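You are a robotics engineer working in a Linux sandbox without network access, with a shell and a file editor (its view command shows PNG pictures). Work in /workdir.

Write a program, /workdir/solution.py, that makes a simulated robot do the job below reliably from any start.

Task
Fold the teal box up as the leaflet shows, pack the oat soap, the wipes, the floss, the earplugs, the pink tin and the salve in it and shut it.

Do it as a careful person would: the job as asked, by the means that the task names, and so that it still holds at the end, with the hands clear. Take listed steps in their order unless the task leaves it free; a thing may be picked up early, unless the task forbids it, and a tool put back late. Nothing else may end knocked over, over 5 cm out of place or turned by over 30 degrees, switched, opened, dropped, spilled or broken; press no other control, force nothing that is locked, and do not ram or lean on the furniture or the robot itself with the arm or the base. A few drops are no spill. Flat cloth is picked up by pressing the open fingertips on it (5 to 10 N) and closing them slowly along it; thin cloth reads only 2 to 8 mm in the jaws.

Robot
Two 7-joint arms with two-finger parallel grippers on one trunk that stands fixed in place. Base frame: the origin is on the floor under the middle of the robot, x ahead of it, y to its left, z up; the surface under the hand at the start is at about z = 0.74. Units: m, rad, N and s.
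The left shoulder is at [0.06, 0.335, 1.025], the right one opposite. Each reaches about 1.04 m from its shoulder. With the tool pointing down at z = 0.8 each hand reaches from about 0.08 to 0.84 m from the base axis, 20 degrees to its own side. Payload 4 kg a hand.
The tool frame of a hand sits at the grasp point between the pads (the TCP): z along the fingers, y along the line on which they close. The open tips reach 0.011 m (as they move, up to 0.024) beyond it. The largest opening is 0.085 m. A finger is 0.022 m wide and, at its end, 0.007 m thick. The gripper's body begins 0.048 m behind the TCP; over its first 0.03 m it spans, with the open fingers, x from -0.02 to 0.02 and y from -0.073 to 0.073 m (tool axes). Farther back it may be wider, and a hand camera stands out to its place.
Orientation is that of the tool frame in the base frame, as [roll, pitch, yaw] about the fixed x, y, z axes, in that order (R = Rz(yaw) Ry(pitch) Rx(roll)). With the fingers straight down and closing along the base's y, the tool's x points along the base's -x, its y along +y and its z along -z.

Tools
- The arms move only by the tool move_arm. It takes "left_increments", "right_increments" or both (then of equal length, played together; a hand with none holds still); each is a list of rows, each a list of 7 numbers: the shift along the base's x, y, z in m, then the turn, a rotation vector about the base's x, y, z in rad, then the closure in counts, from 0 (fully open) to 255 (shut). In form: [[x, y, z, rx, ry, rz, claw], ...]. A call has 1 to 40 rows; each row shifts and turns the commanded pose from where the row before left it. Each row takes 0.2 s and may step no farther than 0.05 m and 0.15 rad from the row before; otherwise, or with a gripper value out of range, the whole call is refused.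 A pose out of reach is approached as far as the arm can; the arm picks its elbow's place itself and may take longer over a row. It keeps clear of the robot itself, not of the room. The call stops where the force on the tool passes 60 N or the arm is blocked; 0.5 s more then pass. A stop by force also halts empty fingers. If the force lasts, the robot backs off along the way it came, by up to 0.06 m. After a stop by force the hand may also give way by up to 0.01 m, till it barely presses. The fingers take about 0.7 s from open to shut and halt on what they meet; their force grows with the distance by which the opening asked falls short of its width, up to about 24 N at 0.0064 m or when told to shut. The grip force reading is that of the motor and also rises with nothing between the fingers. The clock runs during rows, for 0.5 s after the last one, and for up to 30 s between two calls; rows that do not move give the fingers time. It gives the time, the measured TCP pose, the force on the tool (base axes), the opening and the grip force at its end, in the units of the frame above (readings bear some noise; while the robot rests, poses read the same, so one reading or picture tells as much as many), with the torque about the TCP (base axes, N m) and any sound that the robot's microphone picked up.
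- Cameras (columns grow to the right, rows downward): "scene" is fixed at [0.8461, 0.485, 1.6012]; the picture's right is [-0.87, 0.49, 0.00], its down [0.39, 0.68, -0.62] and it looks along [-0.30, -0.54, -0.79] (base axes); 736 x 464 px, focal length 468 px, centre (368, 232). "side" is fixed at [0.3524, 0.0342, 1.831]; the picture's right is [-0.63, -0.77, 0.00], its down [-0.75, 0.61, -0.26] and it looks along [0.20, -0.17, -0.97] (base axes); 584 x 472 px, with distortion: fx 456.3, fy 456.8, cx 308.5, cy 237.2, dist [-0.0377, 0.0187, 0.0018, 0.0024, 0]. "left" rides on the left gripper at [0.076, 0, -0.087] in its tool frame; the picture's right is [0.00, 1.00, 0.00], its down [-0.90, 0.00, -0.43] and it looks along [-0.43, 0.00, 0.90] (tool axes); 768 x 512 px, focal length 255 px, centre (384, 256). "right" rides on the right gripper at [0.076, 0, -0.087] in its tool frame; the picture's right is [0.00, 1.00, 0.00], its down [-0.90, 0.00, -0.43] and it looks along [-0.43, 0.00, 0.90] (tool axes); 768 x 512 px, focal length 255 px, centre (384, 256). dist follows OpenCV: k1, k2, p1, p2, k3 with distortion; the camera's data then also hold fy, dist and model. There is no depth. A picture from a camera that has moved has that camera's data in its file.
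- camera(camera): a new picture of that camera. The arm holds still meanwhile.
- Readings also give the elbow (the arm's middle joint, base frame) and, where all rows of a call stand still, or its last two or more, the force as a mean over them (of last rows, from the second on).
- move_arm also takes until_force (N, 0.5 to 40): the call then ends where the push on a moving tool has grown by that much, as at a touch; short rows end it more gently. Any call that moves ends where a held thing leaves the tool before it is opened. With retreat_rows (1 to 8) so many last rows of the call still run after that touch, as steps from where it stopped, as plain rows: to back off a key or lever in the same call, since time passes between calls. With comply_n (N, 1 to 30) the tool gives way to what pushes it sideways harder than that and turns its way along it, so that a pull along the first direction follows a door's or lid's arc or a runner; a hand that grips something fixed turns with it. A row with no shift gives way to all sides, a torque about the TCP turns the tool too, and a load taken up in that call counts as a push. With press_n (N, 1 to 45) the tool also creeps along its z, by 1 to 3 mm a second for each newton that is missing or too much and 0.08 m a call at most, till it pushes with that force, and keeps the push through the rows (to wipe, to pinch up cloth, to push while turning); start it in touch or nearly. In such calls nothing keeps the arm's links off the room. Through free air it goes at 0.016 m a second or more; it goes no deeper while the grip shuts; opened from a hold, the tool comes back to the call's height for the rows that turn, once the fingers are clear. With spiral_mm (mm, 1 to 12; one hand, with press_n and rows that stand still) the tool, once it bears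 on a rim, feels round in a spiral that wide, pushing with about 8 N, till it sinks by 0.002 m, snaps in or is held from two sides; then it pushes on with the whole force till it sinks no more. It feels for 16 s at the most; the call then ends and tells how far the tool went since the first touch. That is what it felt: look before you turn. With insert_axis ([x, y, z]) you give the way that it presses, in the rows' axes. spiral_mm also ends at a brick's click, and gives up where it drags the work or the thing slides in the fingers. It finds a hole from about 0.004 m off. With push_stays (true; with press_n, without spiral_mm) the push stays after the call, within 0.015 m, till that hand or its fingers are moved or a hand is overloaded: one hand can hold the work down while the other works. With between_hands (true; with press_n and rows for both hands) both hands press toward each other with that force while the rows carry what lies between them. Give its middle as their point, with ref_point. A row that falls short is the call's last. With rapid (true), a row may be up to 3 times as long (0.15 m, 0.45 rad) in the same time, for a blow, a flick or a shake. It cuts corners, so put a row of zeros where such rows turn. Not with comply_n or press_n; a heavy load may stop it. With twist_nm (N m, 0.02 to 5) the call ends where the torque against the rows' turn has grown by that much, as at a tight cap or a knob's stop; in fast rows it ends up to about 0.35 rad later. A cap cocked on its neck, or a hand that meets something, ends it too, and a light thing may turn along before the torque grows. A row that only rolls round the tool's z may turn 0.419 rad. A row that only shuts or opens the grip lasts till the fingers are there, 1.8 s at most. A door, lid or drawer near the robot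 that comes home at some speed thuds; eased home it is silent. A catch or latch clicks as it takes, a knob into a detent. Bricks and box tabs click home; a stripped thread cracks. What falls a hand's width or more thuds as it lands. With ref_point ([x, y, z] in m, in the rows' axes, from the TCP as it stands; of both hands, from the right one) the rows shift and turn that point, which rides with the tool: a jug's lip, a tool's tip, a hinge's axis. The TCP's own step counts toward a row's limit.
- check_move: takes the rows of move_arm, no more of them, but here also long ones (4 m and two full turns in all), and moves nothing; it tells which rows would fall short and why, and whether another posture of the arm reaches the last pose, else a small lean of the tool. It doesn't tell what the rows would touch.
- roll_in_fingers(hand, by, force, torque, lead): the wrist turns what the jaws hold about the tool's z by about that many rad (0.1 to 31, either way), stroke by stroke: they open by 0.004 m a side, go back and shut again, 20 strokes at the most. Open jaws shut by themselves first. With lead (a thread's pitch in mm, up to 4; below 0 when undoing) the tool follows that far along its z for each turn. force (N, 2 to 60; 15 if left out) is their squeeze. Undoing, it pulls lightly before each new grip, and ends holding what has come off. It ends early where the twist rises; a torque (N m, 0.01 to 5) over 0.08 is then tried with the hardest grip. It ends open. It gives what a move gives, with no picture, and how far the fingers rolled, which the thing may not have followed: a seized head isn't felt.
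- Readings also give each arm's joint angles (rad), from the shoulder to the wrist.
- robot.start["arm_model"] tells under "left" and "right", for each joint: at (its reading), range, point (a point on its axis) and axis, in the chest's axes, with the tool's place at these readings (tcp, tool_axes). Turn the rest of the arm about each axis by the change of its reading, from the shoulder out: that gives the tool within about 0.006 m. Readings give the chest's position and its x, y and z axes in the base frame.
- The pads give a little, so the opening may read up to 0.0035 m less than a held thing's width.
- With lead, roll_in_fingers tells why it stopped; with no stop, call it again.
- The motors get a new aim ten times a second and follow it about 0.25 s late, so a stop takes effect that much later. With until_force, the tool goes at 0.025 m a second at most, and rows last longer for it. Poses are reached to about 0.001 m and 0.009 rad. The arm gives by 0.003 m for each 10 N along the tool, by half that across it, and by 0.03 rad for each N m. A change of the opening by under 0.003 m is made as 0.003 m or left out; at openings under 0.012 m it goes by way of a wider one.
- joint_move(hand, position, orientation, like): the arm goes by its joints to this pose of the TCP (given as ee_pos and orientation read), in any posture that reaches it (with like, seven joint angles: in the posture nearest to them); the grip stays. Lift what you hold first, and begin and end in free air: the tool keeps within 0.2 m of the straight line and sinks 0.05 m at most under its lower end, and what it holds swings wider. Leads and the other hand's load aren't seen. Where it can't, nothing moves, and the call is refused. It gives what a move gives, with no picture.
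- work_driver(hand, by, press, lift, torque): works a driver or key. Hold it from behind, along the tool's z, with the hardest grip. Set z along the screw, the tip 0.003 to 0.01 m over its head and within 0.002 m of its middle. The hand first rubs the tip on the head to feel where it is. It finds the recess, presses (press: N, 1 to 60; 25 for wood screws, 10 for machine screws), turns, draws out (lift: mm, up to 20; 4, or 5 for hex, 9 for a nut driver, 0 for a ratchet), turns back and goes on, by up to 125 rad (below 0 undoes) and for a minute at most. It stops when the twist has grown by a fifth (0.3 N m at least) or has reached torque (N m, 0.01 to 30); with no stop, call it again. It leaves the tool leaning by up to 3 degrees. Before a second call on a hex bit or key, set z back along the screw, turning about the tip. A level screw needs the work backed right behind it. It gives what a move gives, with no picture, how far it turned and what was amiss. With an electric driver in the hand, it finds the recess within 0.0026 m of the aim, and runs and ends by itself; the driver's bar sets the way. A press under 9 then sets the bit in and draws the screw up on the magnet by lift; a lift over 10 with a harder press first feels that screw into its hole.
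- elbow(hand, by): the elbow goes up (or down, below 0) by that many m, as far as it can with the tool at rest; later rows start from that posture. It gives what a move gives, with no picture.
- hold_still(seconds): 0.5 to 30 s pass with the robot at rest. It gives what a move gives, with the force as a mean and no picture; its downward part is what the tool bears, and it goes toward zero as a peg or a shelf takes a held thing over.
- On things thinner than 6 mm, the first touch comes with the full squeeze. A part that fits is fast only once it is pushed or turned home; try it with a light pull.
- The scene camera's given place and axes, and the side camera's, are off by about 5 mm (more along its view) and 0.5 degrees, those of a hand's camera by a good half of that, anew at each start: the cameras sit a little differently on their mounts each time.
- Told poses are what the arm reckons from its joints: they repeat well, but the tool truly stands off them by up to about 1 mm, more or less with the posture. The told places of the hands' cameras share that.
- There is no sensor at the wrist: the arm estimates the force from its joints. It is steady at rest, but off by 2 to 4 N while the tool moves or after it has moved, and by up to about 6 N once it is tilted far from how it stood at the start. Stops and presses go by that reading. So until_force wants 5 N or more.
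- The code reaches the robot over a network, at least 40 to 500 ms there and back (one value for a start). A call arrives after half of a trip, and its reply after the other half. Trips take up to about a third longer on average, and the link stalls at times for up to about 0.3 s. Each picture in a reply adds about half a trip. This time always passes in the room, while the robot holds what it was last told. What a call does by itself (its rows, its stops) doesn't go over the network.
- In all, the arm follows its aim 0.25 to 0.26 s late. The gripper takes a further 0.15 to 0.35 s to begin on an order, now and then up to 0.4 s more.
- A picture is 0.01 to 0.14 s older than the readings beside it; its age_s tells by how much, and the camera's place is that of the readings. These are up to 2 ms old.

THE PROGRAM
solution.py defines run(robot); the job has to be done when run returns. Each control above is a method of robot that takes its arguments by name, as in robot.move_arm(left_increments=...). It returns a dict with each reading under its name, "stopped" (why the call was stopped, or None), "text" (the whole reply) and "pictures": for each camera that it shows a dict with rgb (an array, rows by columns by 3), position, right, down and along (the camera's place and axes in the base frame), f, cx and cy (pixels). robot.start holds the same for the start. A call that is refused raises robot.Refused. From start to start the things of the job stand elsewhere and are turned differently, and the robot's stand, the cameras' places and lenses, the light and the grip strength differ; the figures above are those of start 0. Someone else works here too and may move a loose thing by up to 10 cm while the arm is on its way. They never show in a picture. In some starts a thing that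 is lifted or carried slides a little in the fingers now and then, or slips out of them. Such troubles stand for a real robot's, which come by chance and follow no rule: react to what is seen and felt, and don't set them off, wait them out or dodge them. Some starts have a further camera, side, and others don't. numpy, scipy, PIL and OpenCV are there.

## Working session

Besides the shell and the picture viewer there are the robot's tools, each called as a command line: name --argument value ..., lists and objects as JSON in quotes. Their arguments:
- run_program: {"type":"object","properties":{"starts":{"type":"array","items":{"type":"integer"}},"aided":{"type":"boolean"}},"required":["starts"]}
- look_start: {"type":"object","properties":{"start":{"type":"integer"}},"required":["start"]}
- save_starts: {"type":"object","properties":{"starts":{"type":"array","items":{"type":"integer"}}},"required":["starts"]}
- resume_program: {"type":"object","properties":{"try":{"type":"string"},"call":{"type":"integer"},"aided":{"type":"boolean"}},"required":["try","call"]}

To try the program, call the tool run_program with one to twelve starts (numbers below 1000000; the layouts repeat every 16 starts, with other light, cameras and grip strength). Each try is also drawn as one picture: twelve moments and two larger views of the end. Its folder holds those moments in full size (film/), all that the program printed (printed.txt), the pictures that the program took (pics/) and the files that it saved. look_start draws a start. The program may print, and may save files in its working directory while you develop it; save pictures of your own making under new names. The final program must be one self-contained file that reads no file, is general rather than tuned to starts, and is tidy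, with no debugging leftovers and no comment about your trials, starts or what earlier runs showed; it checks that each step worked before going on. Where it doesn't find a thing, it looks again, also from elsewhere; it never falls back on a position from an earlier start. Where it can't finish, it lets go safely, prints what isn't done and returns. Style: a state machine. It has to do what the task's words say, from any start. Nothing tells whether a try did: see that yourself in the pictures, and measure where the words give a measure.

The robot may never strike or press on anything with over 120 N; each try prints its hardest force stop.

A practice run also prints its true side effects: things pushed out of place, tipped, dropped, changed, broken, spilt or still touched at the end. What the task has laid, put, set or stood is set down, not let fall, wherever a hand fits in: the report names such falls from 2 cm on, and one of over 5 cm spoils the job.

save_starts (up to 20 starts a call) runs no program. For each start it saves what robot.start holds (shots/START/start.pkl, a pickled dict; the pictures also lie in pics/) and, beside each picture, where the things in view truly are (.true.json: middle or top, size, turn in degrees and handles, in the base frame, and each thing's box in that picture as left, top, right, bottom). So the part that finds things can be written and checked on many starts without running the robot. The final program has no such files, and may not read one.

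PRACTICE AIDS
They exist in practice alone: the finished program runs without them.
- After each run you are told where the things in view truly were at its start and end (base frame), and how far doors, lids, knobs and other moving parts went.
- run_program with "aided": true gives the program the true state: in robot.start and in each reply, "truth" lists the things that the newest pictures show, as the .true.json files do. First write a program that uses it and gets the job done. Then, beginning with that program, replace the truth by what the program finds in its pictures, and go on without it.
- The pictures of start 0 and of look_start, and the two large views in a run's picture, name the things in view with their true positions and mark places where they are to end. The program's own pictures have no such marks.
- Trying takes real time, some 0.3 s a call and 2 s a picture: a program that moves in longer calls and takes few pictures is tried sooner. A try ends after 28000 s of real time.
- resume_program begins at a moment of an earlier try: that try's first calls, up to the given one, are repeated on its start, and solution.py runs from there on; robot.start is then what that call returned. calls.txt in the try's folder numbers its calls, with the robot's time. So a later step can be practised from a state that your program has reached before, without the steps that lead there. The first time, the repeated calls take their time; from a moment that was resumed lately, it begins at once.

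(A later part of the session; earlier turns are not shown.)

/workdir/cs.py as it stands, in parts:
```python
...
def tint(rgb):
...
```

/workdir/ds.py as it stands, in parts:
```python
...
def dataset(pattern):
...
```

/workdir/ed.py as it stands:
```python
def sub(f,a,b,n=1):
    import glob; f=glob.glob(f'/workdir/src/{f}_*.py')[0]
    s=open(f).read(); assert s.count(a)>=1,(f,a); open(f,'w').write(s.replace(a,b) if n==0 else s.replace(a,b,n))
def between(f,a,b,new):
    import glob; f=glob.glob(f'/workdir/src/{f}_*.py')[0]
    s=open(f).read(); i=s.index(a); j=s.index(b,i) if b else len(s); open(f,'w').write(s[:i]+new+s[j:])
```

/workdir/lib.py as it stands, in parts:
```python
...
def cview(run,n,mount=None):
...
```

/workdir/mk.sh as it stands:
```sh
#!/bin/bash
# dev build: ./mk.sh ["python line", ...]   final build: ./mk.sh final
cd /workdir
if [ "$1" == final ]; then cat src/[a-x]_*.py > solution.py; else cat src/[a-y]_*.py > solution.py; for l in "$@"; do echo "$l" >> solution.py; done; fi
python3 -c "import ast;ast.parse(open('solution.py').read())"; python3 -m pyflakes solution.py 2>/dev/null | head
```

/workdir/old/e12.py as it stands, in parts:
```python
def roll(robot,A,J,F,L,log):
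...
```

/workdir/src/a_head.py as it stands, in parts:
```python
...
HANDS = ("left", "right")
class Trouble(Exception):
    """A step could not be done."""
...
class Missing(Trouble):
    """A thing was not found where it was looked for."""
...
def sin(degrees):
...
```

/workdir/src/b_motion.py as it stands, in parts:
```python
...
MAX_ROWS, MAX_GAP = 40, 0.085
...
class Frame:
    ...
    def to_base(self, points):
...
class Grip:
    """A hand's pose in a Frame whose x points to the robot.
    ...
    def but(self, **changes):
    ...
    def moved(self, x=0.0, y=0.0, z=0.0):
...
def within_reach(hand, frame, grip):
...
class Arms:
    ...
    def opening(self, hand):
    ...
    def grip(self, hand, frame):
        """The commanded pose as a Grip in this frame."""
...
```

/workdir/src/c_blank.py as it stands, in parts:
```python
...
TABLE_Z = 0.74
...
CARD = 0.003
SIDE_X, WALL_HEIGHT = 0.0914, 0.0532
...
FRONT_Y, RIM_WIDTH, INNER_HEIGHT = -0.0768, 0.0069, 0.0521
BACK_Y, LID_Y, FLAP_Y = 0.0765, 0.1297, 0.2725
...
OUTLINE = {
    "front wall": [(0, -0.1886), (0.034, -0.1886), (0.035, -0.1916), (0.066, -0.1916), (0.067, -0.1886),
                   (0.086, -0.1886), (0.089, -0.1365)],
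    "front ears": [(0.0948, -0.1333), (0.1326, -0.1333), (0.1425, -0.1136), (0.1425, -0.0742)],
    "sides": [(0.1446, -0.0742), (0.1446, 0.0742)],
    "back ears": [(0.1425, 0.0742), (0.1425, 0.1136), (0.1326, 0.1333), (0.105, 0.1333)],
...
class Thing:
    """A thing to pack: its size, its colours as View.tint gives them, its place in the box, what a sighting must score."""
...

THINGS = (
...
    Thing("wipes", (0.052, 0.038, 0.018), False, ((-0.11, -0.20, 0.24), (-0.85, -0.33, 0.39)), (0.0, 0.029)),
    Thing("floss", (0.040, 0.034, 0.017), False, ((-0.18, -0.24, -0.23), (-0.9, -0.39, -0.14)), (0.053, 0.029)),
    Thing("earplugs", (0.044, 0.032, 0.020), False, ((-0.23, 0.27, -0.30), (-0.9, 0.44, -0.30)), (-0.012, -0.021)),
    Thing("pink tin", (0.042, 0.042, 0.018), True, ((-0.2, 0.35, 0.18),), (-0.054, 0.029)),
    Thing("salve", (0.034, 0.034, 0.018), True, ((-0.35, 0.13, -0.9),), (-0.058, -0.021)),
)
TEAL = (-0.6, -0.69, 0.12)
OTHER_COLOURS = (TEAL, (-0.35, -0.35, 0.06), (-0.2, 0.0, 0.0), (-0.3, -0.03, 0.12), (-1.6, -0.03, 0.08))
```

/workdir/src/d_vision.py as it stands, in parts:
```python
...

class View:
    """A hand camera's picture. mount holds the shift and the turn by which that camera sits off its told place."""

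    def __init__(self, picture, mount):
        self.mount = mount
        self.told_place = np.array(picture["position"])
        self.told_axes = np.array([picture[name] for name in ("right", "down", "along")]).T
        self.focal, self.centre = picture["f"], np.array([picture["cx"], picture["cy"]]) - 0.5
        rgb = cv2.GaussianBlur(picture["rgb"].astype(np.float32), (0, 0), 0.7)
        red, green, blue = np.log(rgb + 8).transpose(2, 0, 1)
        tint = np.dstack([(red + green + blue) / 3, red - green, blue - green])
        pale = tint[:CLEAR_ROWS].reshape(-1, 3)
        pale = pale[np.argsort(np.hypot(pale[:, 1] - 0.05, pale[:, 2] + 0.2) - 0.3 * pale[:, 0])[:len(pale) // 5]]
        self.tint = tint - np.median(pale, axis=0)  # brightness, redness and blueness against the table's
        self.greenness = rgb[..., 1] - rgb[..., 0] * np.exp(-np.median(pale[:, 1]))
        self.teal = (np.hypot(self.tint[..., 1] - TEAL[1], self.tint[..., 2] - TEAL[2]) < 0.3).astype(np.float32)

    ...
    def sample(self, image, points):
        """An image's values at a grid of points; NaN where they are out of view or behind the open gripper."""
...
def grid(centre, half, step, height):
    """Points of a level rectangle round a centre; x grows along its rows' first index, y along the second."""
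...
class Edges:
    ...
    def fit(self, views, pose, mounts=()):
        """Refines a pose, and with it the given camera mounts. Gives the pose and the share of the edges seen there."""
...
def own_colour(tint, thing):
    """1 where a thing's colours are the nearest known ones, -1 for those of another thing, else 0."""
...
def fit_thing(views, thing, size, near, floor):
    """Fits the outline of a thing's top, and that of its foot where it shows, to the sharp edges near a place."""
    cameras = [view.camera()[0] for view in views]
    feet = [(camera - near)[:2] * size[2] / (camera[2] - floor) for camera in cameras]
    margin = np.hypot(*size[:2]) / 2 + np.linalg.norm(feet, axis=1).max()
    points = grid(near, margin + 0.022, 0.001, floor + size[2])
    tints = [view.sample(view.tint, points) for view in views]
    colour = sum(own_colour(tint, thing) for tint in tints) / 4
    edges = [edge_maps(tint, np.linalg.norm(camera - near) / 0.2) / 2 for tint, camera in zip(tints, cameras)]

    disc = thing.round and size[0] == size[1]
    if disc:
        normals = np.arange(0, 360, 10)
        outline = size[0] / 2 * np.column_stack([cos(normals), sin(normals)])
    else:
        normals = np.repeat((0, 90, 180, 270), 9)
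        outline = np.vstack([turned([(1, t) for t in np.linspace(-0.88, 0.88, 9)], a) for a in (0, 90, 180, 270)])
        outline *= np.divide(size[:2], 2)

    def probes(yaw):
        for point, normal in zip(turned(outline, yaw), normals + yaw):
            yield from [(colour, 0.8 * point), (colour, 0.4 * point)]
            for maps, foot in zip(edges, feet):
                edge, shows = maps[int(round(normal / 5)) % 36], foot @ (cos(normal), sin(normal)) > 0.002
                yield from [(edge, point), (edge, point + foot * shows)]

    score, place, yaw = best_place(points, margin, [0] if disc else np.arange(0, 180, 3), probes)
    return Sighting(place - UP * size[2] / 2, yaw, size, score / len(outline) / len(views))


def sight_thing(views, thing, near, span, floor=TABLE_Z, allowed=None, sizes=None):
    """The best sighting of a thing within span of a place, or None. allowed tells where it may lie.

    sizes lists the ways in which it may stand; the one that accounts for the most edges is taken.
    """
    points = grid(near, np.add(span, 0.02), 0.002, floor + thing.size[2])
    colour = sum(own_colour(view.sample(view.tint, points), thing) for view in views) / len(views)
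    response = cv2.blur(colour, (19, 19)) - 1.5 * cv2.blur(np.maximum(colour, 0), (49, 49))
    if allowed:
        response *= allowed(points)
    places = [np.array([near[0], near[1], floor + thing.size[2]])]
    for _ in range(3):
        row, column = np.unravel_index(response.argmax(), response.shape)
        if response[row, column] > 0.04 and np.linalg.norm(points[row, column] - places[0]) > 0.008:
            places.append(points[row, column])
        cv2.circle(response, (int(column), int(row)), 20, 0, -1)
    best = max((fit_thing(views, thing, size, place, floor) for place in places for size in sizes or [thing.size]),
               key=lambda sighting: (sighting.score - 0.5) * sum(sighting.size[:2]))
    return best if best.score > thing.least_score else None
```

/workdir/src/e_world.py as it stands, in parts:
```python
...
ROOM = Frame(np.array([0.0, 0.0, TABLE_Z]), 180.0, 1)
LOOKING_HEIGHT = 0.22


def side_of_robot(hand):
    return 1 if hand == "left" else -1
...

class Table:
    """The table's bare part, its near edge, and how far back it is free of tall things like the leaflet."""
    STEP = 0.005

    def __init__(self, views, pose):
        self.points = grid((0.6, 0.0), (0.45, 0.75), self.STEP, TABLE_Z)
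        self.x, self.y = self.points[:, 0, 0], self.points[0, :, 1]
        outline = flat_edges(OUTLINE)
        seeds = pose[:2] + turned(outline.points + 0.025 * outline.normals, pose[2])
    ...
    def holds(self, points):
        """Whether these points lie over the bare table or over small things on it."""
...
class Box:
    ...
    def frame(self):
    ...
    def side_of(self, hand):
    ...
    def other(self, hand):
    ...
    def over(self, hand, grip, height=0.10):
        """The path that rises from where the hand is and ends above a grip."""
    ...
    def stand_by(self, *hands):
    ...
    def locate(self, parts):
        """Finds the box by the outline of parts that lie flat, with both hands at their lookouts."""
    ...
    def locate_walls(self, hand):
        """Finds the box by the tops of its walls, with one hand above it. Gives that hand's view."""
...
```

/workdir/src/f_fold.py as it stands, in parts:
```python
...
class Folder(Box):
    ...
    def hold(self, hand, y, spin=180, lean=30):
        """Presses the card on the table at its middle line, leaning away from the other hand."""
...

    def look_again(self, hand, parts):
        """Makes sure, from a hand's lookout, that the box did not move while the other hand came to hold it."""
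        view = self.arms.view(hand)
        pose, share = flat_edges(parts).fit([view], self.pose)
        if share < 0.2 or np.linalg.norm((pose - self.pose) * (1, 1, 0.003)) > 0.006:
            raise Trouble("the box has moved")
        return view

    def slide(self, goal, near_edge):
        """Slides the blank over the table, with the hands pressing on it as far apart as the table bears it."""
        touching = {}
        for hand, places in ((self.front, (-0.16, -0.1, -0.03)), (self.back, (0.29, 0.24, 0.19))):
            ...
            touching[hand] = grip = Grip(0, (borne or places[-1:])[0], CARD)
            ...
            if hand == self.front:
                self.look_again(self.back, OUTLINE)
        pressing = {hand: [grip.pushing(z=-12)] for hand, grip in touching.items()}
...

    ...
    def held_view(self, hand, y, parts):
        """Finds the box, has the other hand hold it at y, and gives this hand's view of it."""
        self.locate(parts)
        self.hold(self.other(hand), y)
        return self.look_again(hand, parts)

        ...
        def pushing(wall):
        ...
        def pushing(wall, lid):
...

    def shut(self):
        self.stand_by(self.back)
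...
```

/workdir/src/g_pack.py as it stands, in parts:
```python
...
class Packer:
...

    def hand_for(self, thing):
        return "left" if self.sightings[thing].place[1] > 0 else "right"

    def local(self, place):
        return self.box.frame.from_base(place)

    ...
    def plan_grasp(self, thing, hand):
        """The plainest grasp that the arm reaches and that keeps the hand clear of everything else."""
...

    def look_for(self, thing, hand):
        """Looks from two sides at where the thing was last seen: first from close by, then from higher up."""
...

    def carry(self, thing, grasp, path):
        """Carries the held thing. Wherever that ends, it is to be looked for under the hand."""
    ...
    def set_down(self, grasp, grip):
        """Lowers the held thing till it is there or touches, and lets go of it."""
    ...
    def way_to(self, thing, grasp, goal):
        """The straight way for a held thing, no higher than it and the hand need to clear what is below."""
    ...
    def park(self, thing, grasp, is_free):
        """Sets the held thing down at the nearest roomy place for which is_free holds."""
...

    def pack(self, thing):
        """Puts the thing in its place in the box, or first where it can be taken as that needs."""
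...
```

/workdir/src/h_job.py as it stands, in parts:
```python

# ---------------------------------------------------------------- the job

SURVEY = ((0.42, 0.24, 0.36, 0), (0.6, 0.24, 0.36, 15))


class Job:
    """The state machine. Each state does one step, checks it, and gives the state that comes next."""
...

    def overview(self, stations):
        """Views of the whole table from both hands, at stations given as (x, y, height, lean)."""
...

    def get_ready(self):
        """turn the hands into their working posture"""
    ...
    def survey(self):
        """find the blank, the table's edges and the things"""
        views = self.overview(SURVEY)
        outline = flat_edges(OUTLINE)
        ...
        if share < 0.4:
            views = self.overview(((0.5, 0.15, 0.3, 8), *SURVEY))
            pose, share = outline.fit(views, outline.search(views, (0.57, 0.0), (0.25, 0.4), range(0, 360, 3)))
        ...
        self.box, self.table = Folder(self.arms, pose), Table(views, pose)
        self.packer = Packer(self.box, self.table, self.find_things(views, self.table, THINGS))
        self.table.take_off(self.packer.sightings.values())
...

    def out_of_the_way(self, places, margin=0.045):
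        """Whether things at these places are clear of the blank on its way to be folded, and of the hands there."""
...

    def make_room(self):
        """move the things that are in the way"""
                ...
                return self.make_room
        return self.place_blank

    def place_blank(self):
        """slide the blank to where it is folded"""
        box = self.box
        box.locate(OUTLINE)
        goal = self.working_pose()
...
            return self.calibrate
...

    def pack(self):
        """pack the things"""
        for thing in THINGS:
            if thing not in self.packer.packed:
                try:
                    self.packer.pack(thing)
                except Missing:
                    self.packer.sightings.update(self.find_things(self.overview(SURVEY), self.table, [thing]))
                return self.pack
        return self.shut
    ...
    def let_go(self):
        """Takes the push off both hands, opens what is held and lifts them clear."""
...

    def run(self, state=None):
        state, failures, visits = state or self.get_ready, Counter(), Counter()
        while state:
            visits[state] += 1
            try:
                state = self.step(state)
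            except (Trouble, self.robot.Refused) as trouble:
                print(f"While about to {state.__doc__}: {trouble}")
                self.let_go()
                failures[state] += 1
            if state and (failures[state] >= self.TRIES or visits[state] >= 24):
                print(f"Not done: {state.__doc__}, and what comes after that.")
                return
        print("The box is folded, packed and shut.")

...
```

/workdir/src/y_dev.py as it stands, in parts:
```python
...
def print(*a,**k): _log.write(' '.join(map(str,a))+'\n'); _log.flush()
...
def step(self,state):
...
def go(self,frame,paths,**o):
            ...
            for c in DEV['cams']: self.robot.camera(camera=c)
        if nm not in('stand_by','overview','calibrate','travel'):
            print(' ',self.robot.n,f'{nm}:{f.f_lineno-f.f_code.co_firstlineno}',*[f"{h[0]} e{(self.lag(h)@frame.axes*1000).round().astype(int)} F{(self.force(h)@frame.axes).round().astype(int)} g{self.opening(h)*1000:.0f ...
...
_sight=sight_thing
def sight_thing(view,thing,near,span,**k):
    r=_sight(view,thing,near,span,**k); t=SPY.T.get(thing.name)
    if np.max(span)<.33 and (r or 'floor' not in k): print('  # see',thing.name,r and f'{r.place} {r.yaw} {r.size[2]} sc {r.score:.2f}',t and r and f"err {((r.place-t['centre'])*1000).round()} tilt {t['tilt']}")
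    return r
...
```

View /workdir/v/a.png

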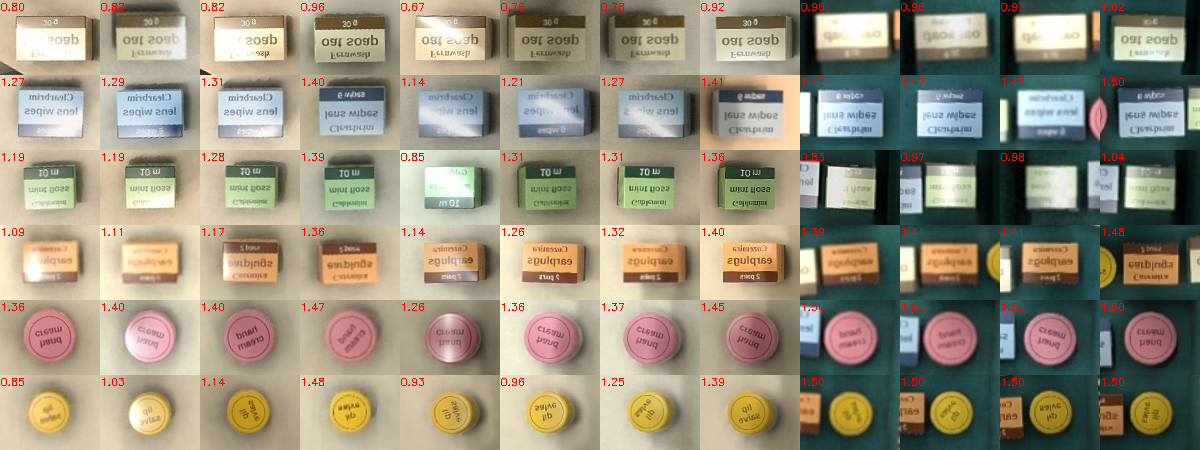

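```bash
cd /workdir && cat > t5.py <<'E'
from lib import *
import re
R=[]
for run in sorted(glob.glob('runs/04[79]_*')):
    r=[]
    for l in open(run+'/log.txt'):
        m=re.match(r'  (\d+) hold:4 ([lr]) ',l)
        if m and glob.glob(f'{run}/c{int(m[1])+1}.jpg'):
            n=int(m[1]); b=n-3 if m[2]=='l' else n-2   # holder left -> viewer right
            b=n-2 if m[2]=='l' else n-3
            if not glob.glob(f'{run}/c{b}.jpg'): continue
            v,w=cview(run[5:],n+1),cview(run[5:],b)
            r.append(round(float(np.sum(v.teal>cv2.dilate(w.teal,np.ones((7,7))))/w.teal.sum()),3))
    sh=[round(float(np.sum(np.roll(v.teal,20,a)>cv2.dilate(w.teal,np.ones((7,7))))/w.teal.sum()),3) for a in (0,1)] if r else ''
    print(run,r,sh)
E
python3 t5.py
```

```text
runs/047_start17 [0.0, 0.0, 0.0, 0.0, 0.001] [0.05, 0.032]
runs/047_start19 [0.0, 0.0, 0.0, 0.0, 0.0, 0.0] [0.043, 0.054]
runs/047_start20 [0.0, 0.0, 0.0, 0.0, 0.002] [0.053, 0.036]
runs/047_start21 [] 
runs/047_start28 [0.0, 0.0, 0.0, 0.0, 0.0, 0.0] [0.044, 0.054]
runs/047_start30 [0.0, 0.0, 0.0, 0.0, 0.0] [0.047, 0.056]
runs/049_start21 [0.0, 0.0, 0.0, 0.0, 0.0] [0.045, 0.053]
runs/049_start22 [0.0, 0.0, 0.0, 0.0, 0.0] [0.044, 0.056]
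runs/049_start23 [0.0, 0.0, 0.0, 0.0, 0.0] [0.044, 0.055]
runs/049_start25 [0.0, 0.0, 0.0, 0.0, 0.0, 0.0, 0.0] [0.065, 0.041]
runs/049_start26 [0.0, 0.0, 0.0, 0.0, 0.0] [0.043, 0.056]
runs/049_start27 [0.0, 0.0, 0.0, 0.0, 0.0] [0.044, 0.054]
runs/049_start31 [0.0, 0.0, 0.0, 0.0, 0.0] [0.044, 0.054]
runs/049_start44 [0.0, 0.0, 0.0, 0.0, 0.0] [0.044, 0.054]
```

```bash
cd /workdir && cat > /tmp/e.py <<'E'
import sys; sys.path.insert(0,'/workdir')
from ed import *
# --- colours
between('c','THINGS = (','TEAL =','''THINGS = (
    Thing("oat soap", (0.056, 0.036, 0.020), False, ((-0.75, 0.14, -0.30),), (0.045, -0.021), least_score=0.6),
    Thing("wipes", (0.052, 0.038, 0.018), False, ((-0.11, -0.20, 0.24), (-0.85, -0.33, 0.39)), (0.0, 0.029)),
    Thing("floss", (0.040, 0.034, 0.017), False, ((-0.1, -0.22, -0.15), (-0.9, -0.39, -0.14)), (0.053, 0.029)),
    Thing("earplugs", (0.044, 0.032, 0.020), False, ((-0.23, 0.26, -0.25), (-0.9, 0.44, -0.30)), (-0.012, -0.021)),
    Thing("pink tin", (0.042, 0.042, 0.018), True, ((-0.2, 0.35, 0.18),), (-0.054, 0.029)),
    Thing("salve", (0.034, 0.034, 0.018), True, ((-0.45, 0.13, -0.95), (-0.25, 0.11, -0.55)), (-0.058, -0.021)),
)
''')
sub('c','(-0.3, -0.03, 0.12), (-1.6','(-0.3, -0.03, 0.12), (0.2, -0.06, 0.07), (-1.6')
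sub('d','colour = sum(own_colour(tint, thing) for tint in tints) / 4','colour = sum(own_colour(tint, thing) - is_teal(tint) for tint in tints) / 4')
sub('d','''class View:''','''def is_teal(tint):
    return (np.hypot(tint[..., 1] - TEAL[1], tint[..., 2] - TEAL[2]) < 0.3).astype(np.float32)


class View:''')
sub('d','self.teal = (np.hypot(self.tint[..., 1] - TEAL[1], self.tint[..., 2] - TEAL[2]) < 0.3).astype(np.float32)','self.teal = is_teal(self.tint)')
between('d','def sight_thing(',None,'''def sight_thing(views, thing, near, span, allowed, floor=TABLE_Z, sizes=None):
    """The best sighting of a thing within span of a place, or None. allowed tells where it may lie.

    sizes lists the ways in which it may stand; the one that accounts for the most edges is taken.
    """
    points = grid(near, np.add(span, 0.02), 0.002, floor + thing.size[2])
    colour = sum(own_colour(view.sample(view.tint, points), thing) for view in views) / len(views)
    response = (cv2.blur(colour, (19, 19)) - 1.5 * cv2.blur(np.maximum(colour, 0), (49, 49))) * allowed(points)
    places = [np.array([near[0], near[1], floor + thing.size[2]])]
    for _ in range(3):
        row, column = np.unravel_index(response.argmax(), response.shape)
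        if response[row, column] > 0.04 and np.linalg.norm(points[row, column] - places[0]) > 0.008:
            places.append(points[row, column])
        cv2.circle(response, (int(column), int(row)), 20, 0, -1)
    fits = [fit_thing(views, thing, size, place, floor) for place in places for size in sizes or [thing.size]]
    return max((fit for fit in fits if fit.score > thing.least_score and allowed(fit.place)),
               key=lambda fit: (fit.score - 0.5) * sum(fit.size[:2]), default=None)
''')
# --- world
sub('e','''class Table:''','''def overview(arms, stations):
    """Views of the whole table from both hands, at stations given as (x, y, height, lean)."""
    views = []
    for x, y, height, lean in stations:
        arms.go(ROOM, {hand: [Grip(-x, -y * side_of_robot(hand), height, lean_x=lean, gap=MAX_GAP)] for hand in HANDS})
        views += [arms.view(hand) for hand in HANDS]
    return views


def find_things(arms, views, things, allowed):
    """Sightings of things anywhere on the table: in the given views, or else in new ones."""
    found = {}
    for stations in ((), *SECOND_LOOKS):
        views = overview(arms, stations) or views
        for thing in things:
            if thing not in found:
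                seen = [sight_thing([view], thing, (0.6, 0.0), (0.35, 0.7), allowed) for view in views]
                if any(seen):
                    found[thing] = max(filter(None, seen), key=lambda sighting: sighting.score)
        if len(found) == len(things):
            return found
    raise Missing("not found: " + ", ".join(thing.name for thing in things if thing not in found))


class Table:''')
sub('e','LOOKING_HEIGHT = 0.22\n','''LOOKING_HEIGHT = 0.22
SURVEY = ((0.42, 0.24, 0.36, 0), (0.6, 0.24, 0.36, 15))
SECOND_LOOKS = (((0.5, 0.38, 0.3, 8),), ((0.48, 0.16, 0.3, 8), (0.62, 0.36, 0.26, 20)))
''')
between('h','SURVEY = ','class Job','')
sub('h','# ---------------------------------------------------------------- the job\n\n','# ---------------------------------------------------------------- the job\n\n\n')
between('h','    def overview(','    def get_ready','')
sub('h','self.overview(SURVEY)','overview(self.arms, SURVEY)')
sub('h','self.overview(((0.5, 0.15, 0.3, 8), *SURVEY))','overview(self.arms, ((0.5, 0.15, 0.3, 8), *SURVEY))')
sub('h','self.find_things(views, self.table, THINGS)','find_things(self.arms, views, THINGS, self.table.holds)')
between('h','    def make_room','    def place_blank','''    def in_the_way(self, margin=0.045):
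        return [thing for thing, seen in self.packer.sightings.items() if not self.clear_of_work(seen.place[None], margin)]

    def make_room(self):
        """move the things that are in the way"""
        if not self.in_the_way():
            return self.place_blank
        thing = self.in_the_way()[0]
        hand = self.packer.look_for(thing)
        if thing in self.in_the_way():
            self.packer.park(thing, self.packer.pick(thing, hand), lambda places: self.clear_of_work(places, 0.06))
        return self.make_room

''')
sub('h','def out_of_the_way(self, places, margin=0.045):','def clear_of_work(self, places, margin):')
sub('h','''        box.locate(OUTLINE)
''','''        views = box.locate(OUTLINE)
''')
between('h','        if (np.abs(goal - box.pose)','        return self.place_blank','''        if self.in_the_way(0.035):
            return self.make_room
        if (np.abs(goal - box.pose) < (0.008, 0.02, 3)).all():
            return self.calibrate
        box.slide(goal, self.table.near, views[box.back])
''')
between('h','    def pack(self):','    def shut(self):','''    def pack(self):
        """pack the things"""
        left_to_do = [thing for thing in THINGS if thing not in self.packer.packed]
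        if not left_to_do:
            return self.shut
        self.packer.pack(left_to_do[0])
        return self.pack

''')
between('h','    def run(self','        print("The box is folded','''    def run(self, state=None):
        state, failures, visits = state or self.get_ready, 0, Counter()
        while state:
            visits[state] += 1
            try:
                state, failures = self.step(state), 0
            except (Trouble, self.robot.Refused) as trouble:
                print(f"While about to {state.__doc__}: {trouble}")
                self.let_go()
                failures += 1
            if failures >= self.TRIES or visits[state] >= 30:
                print(f"Not done: {state.__doc__}, and what comes after that.")
                return
''')
# --- fold
between('f','    def look_again','    def slide(','''    def look_again(self, hand, before):
        """Makes sure, from a hand's lookout, that the box did not move while the other hand came to hold it."""
        view = self.arms.view(hand)
        if np.sum(view.teal > cv2.dilate(before.teal, np.ones((7, 7)))) > 0.012 * before.teal.sum():
            raise Trouble("the box has moved")
        return view

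''')
sub('f','def slide(self, goal, near_edge):','def slide(self, goal, near_edge, back_view):')
sub('f','self.look_again(self.back, OUTLINE)','self.look_again(self.back, back_view)')
sub('f','''        self.locate(parts)
        self.hold(self.other(hand), y)
        return self.look_again(hand, parts)''','''        before = self.locate(parts)[hand]
        self.hold(self.other(hand), y)
        return self.look_again(hand, before)''')
# --- pack
between('g','    def hand_for(self','    def local(','')
between('g','    def look_for(self','    def carry(self','''    def may_lie(self, thing):
        """A test for the places where this thing may be: on the table or in the box, but not where another one is."""
        others = cKDTree([seen.place[:2] for other, seen in self.sightings.items() if other is not thing])
        return lambda points: self.table.holds(points) * (others.query(points[..., :2])[0] > 0.02)

    def look_from_two_sides(self, thing, hand, height, span):
        last = self.sightings[thing].place
        x, y, _ = self.local(last)
        if self.box.standing and abs(x) < 0.25 and -0.1 < y < 0.42:
            height = max(height, LOOKING_HEIGHT)
        views = []
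        for aside in np.multiply((0.35, -0.35), height * self.box.side_of(hand)):
            stations = [Grip(x + 0.05 + height * sin(lean), y + aside, height, lean_x=lean, gap=MAX_GAP) for lean in (0, 15, 30)]
            station = next((grip for grip in stations if within_reach(hand, self.box.frame, grip)), stations[-1])
            self.box.go(hand, *([] if views else self.box.over(hand, station, self.travel_height)), station)
            views.append(self.arms.view(hand))
        return sight_thing(views, thing, last, span, self.may_lie(thing), sizes=thing.stances)

    def look_for(self, thing):
        """Looks where the thing was last seen, then farther round, then all over the table. Gives the hand that saw it."""
        for height, span in ((0.13, 0.11), (0.25, 0.25), (0.13, 0.05)):
            hand = "left" if self.sightings[thing].place[1] > 0 else "right"
            self.box.stand_by(self.box.other(hand))
            seen = self.look_from_two_sides(thing, hand, height, span)
            if seen:
                self.sightings[thing] = seen
                return hand
            if height > LOOKING_HEIGHT:
                self.sightings.update(find_things(self.arms, overview(self.arms, SURVEY), [thing], self.may_lie(thing)))
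        raise Missing(f"the {thing.name} is not to be seen")

    def pick(self, thing, hand):
        """Takes the thing, after a last look from right above it. Gives the grasp."""
        seen, grasp = self.sightings[thing], self.plan_grasp(thing, hand)
        hover = grasp.grip.but(z=seen.size[2] + 0.035, gap=MAX_GAP)
        self.box.go(hand, *self.box.over(hand, hover, 0.06), hover)
        again = sight_thing([self.arms.view(hand)], thing, seen.place, 0.01, self.may_lie(thing), sizes=[seen.size])
        if not again or np.linalg.norm(again.place - seen.place) > 0.007:
            raise Trouble(f"the {thing.name} is no longer where it was seen")
        self.box.go(hand, grasp.grip.but(z=seen.size[2] + 0.008))
        self.box.go(hand, grasp.grip, until_force=12)
        self.box.go(hand, grasp.grip.but(gap=0))
        if abs(self.arms.opening(hand) - grasp.width) > 0.007:
            raise Trouble(f"the {thing.name} is not in the jaws")
        self.held = thing, grasp, self.box.frame
        return grasp

''')
between('g','    def pack(self, thing)',None,'''    def over_box(self, thing, as_far_as=BACK_Y):
        x, y, _ = self.local(self.sightings[thing].place)
        return abs(x) < SIDE_X and FRONT_Y < y < as_far_as

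    def draw_to_slot(self, thing, hand):
        """Draws a thing that fell into the box to its place there, with the fingertips on its top."""
        seen = self.sightings[thing]
        x, y, _ = self.local(seen.place)
        top = Grip(x, y, seen.size[2] + CARD, 270 if abs(y) / BACK_Y < abs(x) / SIDE_X else 180)
        there = top.but(x=thing.slot[0], y=thing.slot[1])
        self.box.go(hand, *self.box.over(hand, top), top.moved(z=0.025))
        self.box.go(hand, top, until_force=12)
        self.box.go(hand, top.pushing(z=-6), there.pushing(z=-6), there, step=0.006)
        self.box.go(hand, there.but(z=0.10))
        self.sightings[thing] = replace(seen, place=self.box.frame.to_base([*thing.slot, seen.size[2] / 2]))

    def pack(self, thing):
        """Puts the thing in its place in the box, or first where it can be taken as that needs."""
        try:
            hand = self.look_for(thing)
        except Missing:
            if not self.over_box(thing, FLAP_Y):
                raise
            print(f"The {thing.name} left the hand over the box and is nowhere on the table.")
            self.packed.add(thing)
            return
        if self.over_box(thing):
            self.draw_to_slot(thing, hand)
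            self.packed.add(thing)
            return
        grasp = self.pick(thing, hand)
        if not grasp.fit_to_pack:
            self.park(thing, grasp, self.away_from_box)
            return
        x, y = thing.slot
        slot = Grip(x, y, grasp.grip.z + CARD, lean_y=-5 * np.sign(y))
        self.carry(thing, grasp, self.way_to(thing, grasp, slot))
        self.set_down(grasp, slot)
        last = self.sightings[thing]
        seen = sight_thing([self.box.locate_walls(hand)], thing, last.place, 0.01, self.may_lie(thing), TABLE_Z + CARD, [last.size])
        self.sightings[thing] = seen or last
        if seen and self.over_box(thing):
            self.packed.add(thing)
''')
sub('y','''def sight_thing(view,thing,near,span,**k):
    r=_sight(view,thing,near,span,**k); t=SPY.T.get(thing.name)
    if np.max(span)<.33 and (r or 'floor' not in k):''','''def sight_thing(view,thing,near,span,*a,**k):
    r=_sight(view,thing,near,span,*a,**k); t=SPY.T.get(thing.name)
    if np.max(span)<.33:''')
sub('y',"if nm not in('stand_by',","if nm not in('stand_by','look_from_two_sides',")
E
python3 /tmp/e.py && ./mk.sh && cat > t4.py <<'E'
from ds import *
D=dataset('049_*'); import random; random.seed(1)
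for t in THINGS:
    for kind in ('look','hover','box'):
        S=sorted([d for d in D if d['thing'] is t and d['kind']==kind],key=lambda d:d['score']); S=S[:3]+S[-1:]; o=[]
        for d in S:
            vs=[cview(d['run'],n,d['mount']) for n in d['ns']]
            r=sight_thing(vs,t,d['place'],.01,lambda p:np.ones(p.shape[:-1]),TABLE_Z+CARD*(kind=='box'),t.stances if kind=='look' else None)
            o.append(f"{d['score']:.2f}>{r.score:.2f}{'' if r.size==t.size else '!'}({np.linalg.norm(r.place-d['place'])*1000:.0f})" if r else 'None')
        print(t.name,kind,*o)
E
python3 t4.py
```

```text
oat soap look 0.80>0.90(0) 0.82>0.82(1) 0.82>0.87(0) 0.96>0.96(0)
oat soap hover 0.67>0.74(0) 0.76>0.76(0) 0.78>0.78(0) 0.92>0.92(0)
oat soap box 0.96>0.95(2) 0.96>0.97(0) 0.97>0.98(0) 1.02>1.01(0)
wipes look 1.27>1.20(1) 1.29>1.27(1) 1.31>1.25(0) 1.40>1.36(2)
wipes hover 1.14>1.03(0) 1.21>1.08(0) 1.27>1.18(0) 1.41>1.39(1)
wipes box 1.42>1.37(0) 1.47>1.42(0) 1.48>1.48(1) 1.50>1.49(0)
floss look 1.19>1.19(1) 1.19>1.18(1) 1.28>1.27(1) 1.39>1.34(1)
floss hover 0.85>0.83(0) 1.31>1.27(2) 1.31>1.27(0) 1.36>1.31(0)
floss box 0.83>1.00(0) 0.97>1.03(1) 0.98>1.00(0) 1.04>1.18(1)
earplugs look 1.09>1.07(0) 1.11>1.11(0) 1.17>1.15(1) 1.36>1.34(1)
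earplugs hover 1.14>1.13(0) 1.26>1.27(0) 1.32>1.31(0) 1.40>1.35(0)
earplugs box 1.39>1.41(1) 1.41>1.41(1) 1.41>1.45(1) 1.48>1.48(1)
pink tin look 1.36>1.36(1) 1.40>1.38(0) 1.40>1.40(1) 1.47>1.47(0)
pink tin hover 1.26>1.24(0) 1.36>1.37(0) 1.37>1.37(0) 1.45>1.44(0)
pink tin box 1.50>1.50(0) 1.50>1.50(0) 1.50>1.50(0) 1.50>1.50(0)
salve look 0.85>1.43(1) 1.03>1.15(1) 1.14>1.36(1) 1.48>1.48(1)
salve hover 0.93>1.38(3) 0.96>1.40(1) 1.25>1.38(1) 1.39>1.37(0)
salve box 1.50>1.50(1) 1.50>1.50(1) 1.50>1.50(1) 1.50>1.50(1)
```

```bash
cd /workdir && cat mk.sh && wc -l src/* && cat src/a_head.py src/b_motion.py
```

```text
#!/bin/bash
# dev build: ./mk.sh ["python line", ...]   final build: ./mk.sh final
cd /workdir
if [ "$1" == final ]; then cat src/[a-x]_*.py > solution.py; else cat src/[a-y]_*.py > solution.py; for l in "$@"; do echo "$l" >> solution.py; done; fi
python3 -c "import ast;ast.parse(open('solution.py').read())"; python3 -m pyflakes solution.py 2>/dev/null | head
   40 src/a_head.py
  225 src/b_motion.py
   55 src/c_blank.py
  243 src/d_vision.py
  165 src/e_world.py
  347 src/f_fold.py
  237 src/g_pack.py
  161 src/h_job.py
  116 src/y_dev.py
 1589 total
"""Folds a postal box from its flat blank, packs six small things in it and shuts it."""
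import re
from collections import Counter
from dataclasses import astuple, dataclass, replace
from itertools import product

import cv2
import numpy as np
from scipy.ndimage import maximum_filter1d, minimum_filter1d
from scipy.optimize import least_squares
from scipy.spatial import cKDTree
from scipy.spatial.transform import Rotation

UP = np.array([0.0, 0.0, 1.0])
HANDS = ("left", "right")


class Trouble(Exception):
    """A step could not be done."""


class Lost(Trouble):
    """The box was not found where it was looked for."""


class Missing(Trouble):
    """A thing was not found where it was looked for."""


def cos(degrees):
    return np.cos(np.radians(degrees))


def sin(degrees):
    return np.sin(np.radians(degrees))


def unit(vector):
    return np.asarray(vector, float) / np.linalg.norm(vector)


# ---------------------------------------------------------------- motion

MAX_ROWS, MAX_GAP = 40, 0.085
FINGER_HALF_WIDTH, FINGER_THICKNESS = 0.011, 0.004
SHOULDERS = {"left": (0.06, 0.335, 1.025), "right": (0.06, -0.335, 1.025)}
WRIST_OFFSET, WRIST_REACH = 0.3095, 0.725
ELBOW_UP = {"left": [-0.05, 0.4, -0.3, 1.4, 0.1, 1.3, -0.3], "right": [0.05, 0.4, 0.3, 1.4, -0.1, 1.3, 0.3]}


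@dataclass(frozen=True)
class Frame:
    """A frame on the table top. Its y lies to the left of its x (mirror 1) or to the right (mirror -1)."""
    origin: np.ndarray
    yaw: float
    mirror: int

    @property
    def axes(self):
        c, s = cos(self.yaw), sin(self.yaw)
        return np.array([[c, -s * self.mirror, 0], [s, c * self.mirror, 0], [0, 0, 1]])

    def to_base(self, points):
        return self.origin + np.asarray(points, float) @ self.axes.T

    def from_base(self, points):
        return (np.asarray(points, float) - self.origin) @ self.axes


@dataclass(frozen=True)
class Grip:
    """A hand's pose in a Frame whose x points to the robot.

    x, y: the middle between the fingertips; z: the height of their lowest corner.
    spin: the hand's turn in degrees; its camera is on the robot's side at 0 and on the other hand's at 90.
    lean_x, lean_y: how far the top of the hand leans toward x and y, in degrees.
    push_x, push_y, push_z: the force that the fingers are to exert there.
    """
    x: float
    y: float
    z: float
    spin: float = 180.0
    lean_x: float = 0.0
    lean_y: float = 0.0
    gap: float = 0.0
    push_x: float = 0.0
    push_y: float = 0.0
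    push_z: float = 0.0

    @property
    def push(self):
        return np.array([self.push_x, self.push_y, self.push_z])

    def pushing(self, x=0.0, y=0.0, z=0.0):
        return replace(self, push_x=x, push_y=y, push_z=z)

    def but(self, **changes):
        return replace(self, **changes)

    def moved(self, x=0.0, y=0.0, z=0.0):
        return replace(self, x=self.x + x, y=self.y + y, z=self.z + z)


def tip_reach(gap):
    """How far the fingertips reach beyond the tool's centre at this opening."""
    link = 0.0571
    return 0.011 + link * (np.sqrt(1 - (gap / 2 / link - 0.103) ** 2) - 0.7673)


def tool_pose(hand, frame, grip):
    """The tool's place and rotation matrix for a Grip."""
    turn = grip.spin if hand == "left" else -grip.spin
    flat = Rotation.from_euler("z", frame.yaw + turn, degrees=True) * Rotation.from_euler("x", np.pi)
    lean = frame.axes @ np.radians([grip.lean_x, grip.lean_y, 0])
    axes = (Rotation.from_rotvec(np.cross(UP, lean)) * flat).as_matrix()
    corner = abs(axes[2, 0]) * FINGER_HALF_WIDTH + abs(axes[2, 1]) * (grip.gap / 2 + FINGER_THICKNESS)
    tips = frame.to_base([grip.x, grip.y, grip.z + corner])
    return tips - axes[:, 2] * tip_reach(grip.gap), axes


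def within_reach(hand, frame, grip):
    place, axes = tool_pose(hand, frame, grip)
    return np.linalg.norm(place - WRIST_OFFSET * axes[:, 2] - SHOULDERS[hand]) < WRIST_REACH


@dataclass(frozen=True)
class Aim:
    """What a hand is told: a pose, an opening, a push, and how far past the pose it has to aim for that push."""
    place: np.ndarray
    axes: np.ndarray
    gap: float
    push: np.ndarray
    sag: np.ndarray


class Arms:
    """Keeps the commanded pose of both hands and turns paths of Grips into rows."""

    def __init__(self, robot):
        self.robot = robot
        self.reading = robot.start
        self.aim = {hand: self.at_rest(hand, min(self.opening(hand), MAX_GAP)) for hand in HANDS}
        self.model = robot.start["arm_model"]
        self.mounts = {hand: np.zeros(6) for hand in HANDS}
        self.clicks = 0

    def pose(self, hand):
        turn = Rotation.from_euler("xyz", self.reading[hand + "_orientation"])
        return np.array(self.reading[hand + "_ee_pos"]), turn.as_matrix()

    def opening(self, hand):
        return self.reading[hand + "_finger_gap"]

    def force(self, hand):
        return np.array(self.reading[hand + "_wrist_force"])

    def lag(self, hand):
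        """How far the tool stands off the place where it is meant to be."""
        return self.pose(hand)[0] - self.aim[hand].place

    def at_rest(self, hand, gap):
        """The aim that keeps a hand where it stands."""
        return Aim(*self.pose(hand), gap, np.zeros(3), np.zeros(3))

    def compliance(self, hand):
        """The matrix by which the tool gives way to a force, in the arm's present posture."""
        model = self.model[hand]
        turn, shift, joints = np.eye(3), np.zeros(3), []
        for axis, point, angle in zip(model["axis"], model["point"],
                                      np.subtract(self.reading[hand + "_joint angles"], model["at"])):
            axis, point = turn @ unit(axis), turn @ point + shift
            joints.append((axis, point))
            step = Rotation.from_rotvec(axis * angle).as_matrix()
            turn, shift = step @ turn, step @ (shift - point) + point
        levers = np.array([np.cross(axis, turn @ model["tcp"] + shift - point) for axis, point in joints])
        along = self.pose(hand)[1][:, 2]
        return 1e-3 * levers.T @ levers + 2e-4 * np.eye(3) + 0.8e-4 * np.outer(along, along)

    def grip(self, hand, frame):
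        """The commanded pose as a Grip in this frame."""
        aim = self.aim[hand]
        tilt = np.cross(UP, -aim.axes[:, 2])
        tilt *= np.arccos(np.clip(-aim.axes[2, 2], -1, 1)) / max(np.linalg.norm(tilt), 1e-9)
        camera = Rotation.from_rotvec(-tilt).apply(aim.axes[:, 0])
        turn = np.degrees(np.arctan2(camera[1], camera[0])) - frame.yaw
        spin = ((turn if hand == "left" else -turn) + 30) % 360 - 30
        lean = np.degrees(np.cross(tilt, UP) @ frame.axes)
        grip = Grip(0, 0, 0, spin, lean[0], lean[1], aim.gap, *aim.push @ frame.axes)
        return grip.moved(*(aim.place - tool_pose(hand, frame, grip)[0]) @ frame.axes)

    def rows_along(self, frame, paths, step):
        """The hands' aims along paths ({hand: [Grip, ...]}) that they follow together, at most step metres apart."""
        here = {hand: self.grip(hand, frame) for hand in paths}
        give = {hand: self.compliance(hand) for hand in paths}
        rows = []
        for index in range(max(map(len, paths.values()))):
            there = {hand: path[min(index, len(path) - 1)] for hand, path in paths.items()}
            ends = {hand: np.array([astuple(here[hand]), astuple(there[hand])]) for hand in paths}
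            count = 1
            for first, last in ends.values():
                change = np.abs(last - first)
                angle = change[3] + np.hypot(change[4], change[5])
                count = max(count, np.linalg.norm(change[:3]) / step + np.linalg.norm(change[7:]) / 15, angle / 7.5)
            for share in np.linspace(0, 1, int(np.ceil(count)) + 1)[1:]:
                rows.append({})
                for hand, (first, last) in ends.items():
                    grip = Grip(*(first + share * (last - first)))
                    push = frame.axes @ grip.push
                    rows[-1][hand] = Aim(*tool_pose(hand, frame, grip), grip.gap, push, give[hand] @ push)
            here = there
        return rows

    def send(self, rows, options):
        """One call of move_arm. True if it ran through and the hands reached every row."""
        increments = {hand + "_increments": [] for hand in rows[0]}
        for row in rows:
            for hand, aim in row.items():
                last, self.aim[hand] = self.aim[hand], aim
                shift = aim.place + aim.sag - last.place - last.sag
                turn = Rotation.from_matrix(aim.axes @ last.axes.T).as_rotvec()
                closure = np.clip(255 * (1 - aim.gap / MAX_GAP), 0, 255)
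                increments[hand + "_increments"].append([float(value) for value in (*shift, *turn, closure)])
        self.reading = self.robot.move_arm(**increments, **options)
        self.clicks += self.reading["text"].count("click")
        fell_short = bool(self.reading["stopped"]) or "out of reach" in self.reading["text"]
        if fell_short:
            for hand in HANDS if self.reading["stopped"] else rows[0]:
                self.aim[hand] = self.at_rest(hand, self.aim[hand].gap)
        return not fell_short

    def move(self, frame, paths, step=0.04, carrying=False, **options):
        """Plays paths. True if the hands arrived.

        Jaws that come off the card count as having lost a held thing: unless they carry one, they go on.
        """
        rows, before = self.rows_along(frame, paths, step), dict(self.aim)
        arrived, goes_on = True, 0 if carrying else 2
        while rows:
            arrived, stopped = self.send(rows[:MAX_ROWS], options), self.reading["stopped"]
            emptied = re.search(r"row (\d+).*held thing left", stopped or "")
            if emptied and goes_on:
                rows, goes_on = [before | row for row in rows[max(int(emptied[1]) - 2, 0):]], goes_on - 1
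            else:
                rows = [] if stopped else rows[MAX_ROWS:]
        return arrived

    def go(self, frame, paths, **options):
        """Like move, but the hands have to arrive. On the way they may fall short at the edge of their reach."""
        if self.move(frame, paths, **options):
            return
        ends = {hand: path[-1:] for hand, path in paths.items()}
        if self.reading["stopped"] or not self.move(frame, ends, **options):
            raise Trouble("a hand did not get where it was sent: " + (self.reading["stopped"] or "out of reach"))

    def unwind(self, hand, frame, grip):
        """Goes to a grip by the joints, into a posture in which the wrist can turn far both ways."""
        place, axes = tool_pose(hand, frame, grip)
        self.reading = self.robot.joint_move(hand=hand, position=place.tolist(), like=ELBOW_UP[hand],
                                             orientation=Rotation.from_matrix(axes).as_euler("xyz").tolist())
        self.aim[hand] = self.at_rest(hand, self.aim[hand].gap)

    def view(self, hand):
        """A picture from a hand. It rests in free air then, so most of its lag is an error of the aim."""
        self.aim[hand] = replace(self.aim[hand], place=self.aim[hand].place + 0.6 * self.lag(hand))
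        return View(self.robot.camera(camera=hand)["pictures"][hand], self.mounts[hand])
```

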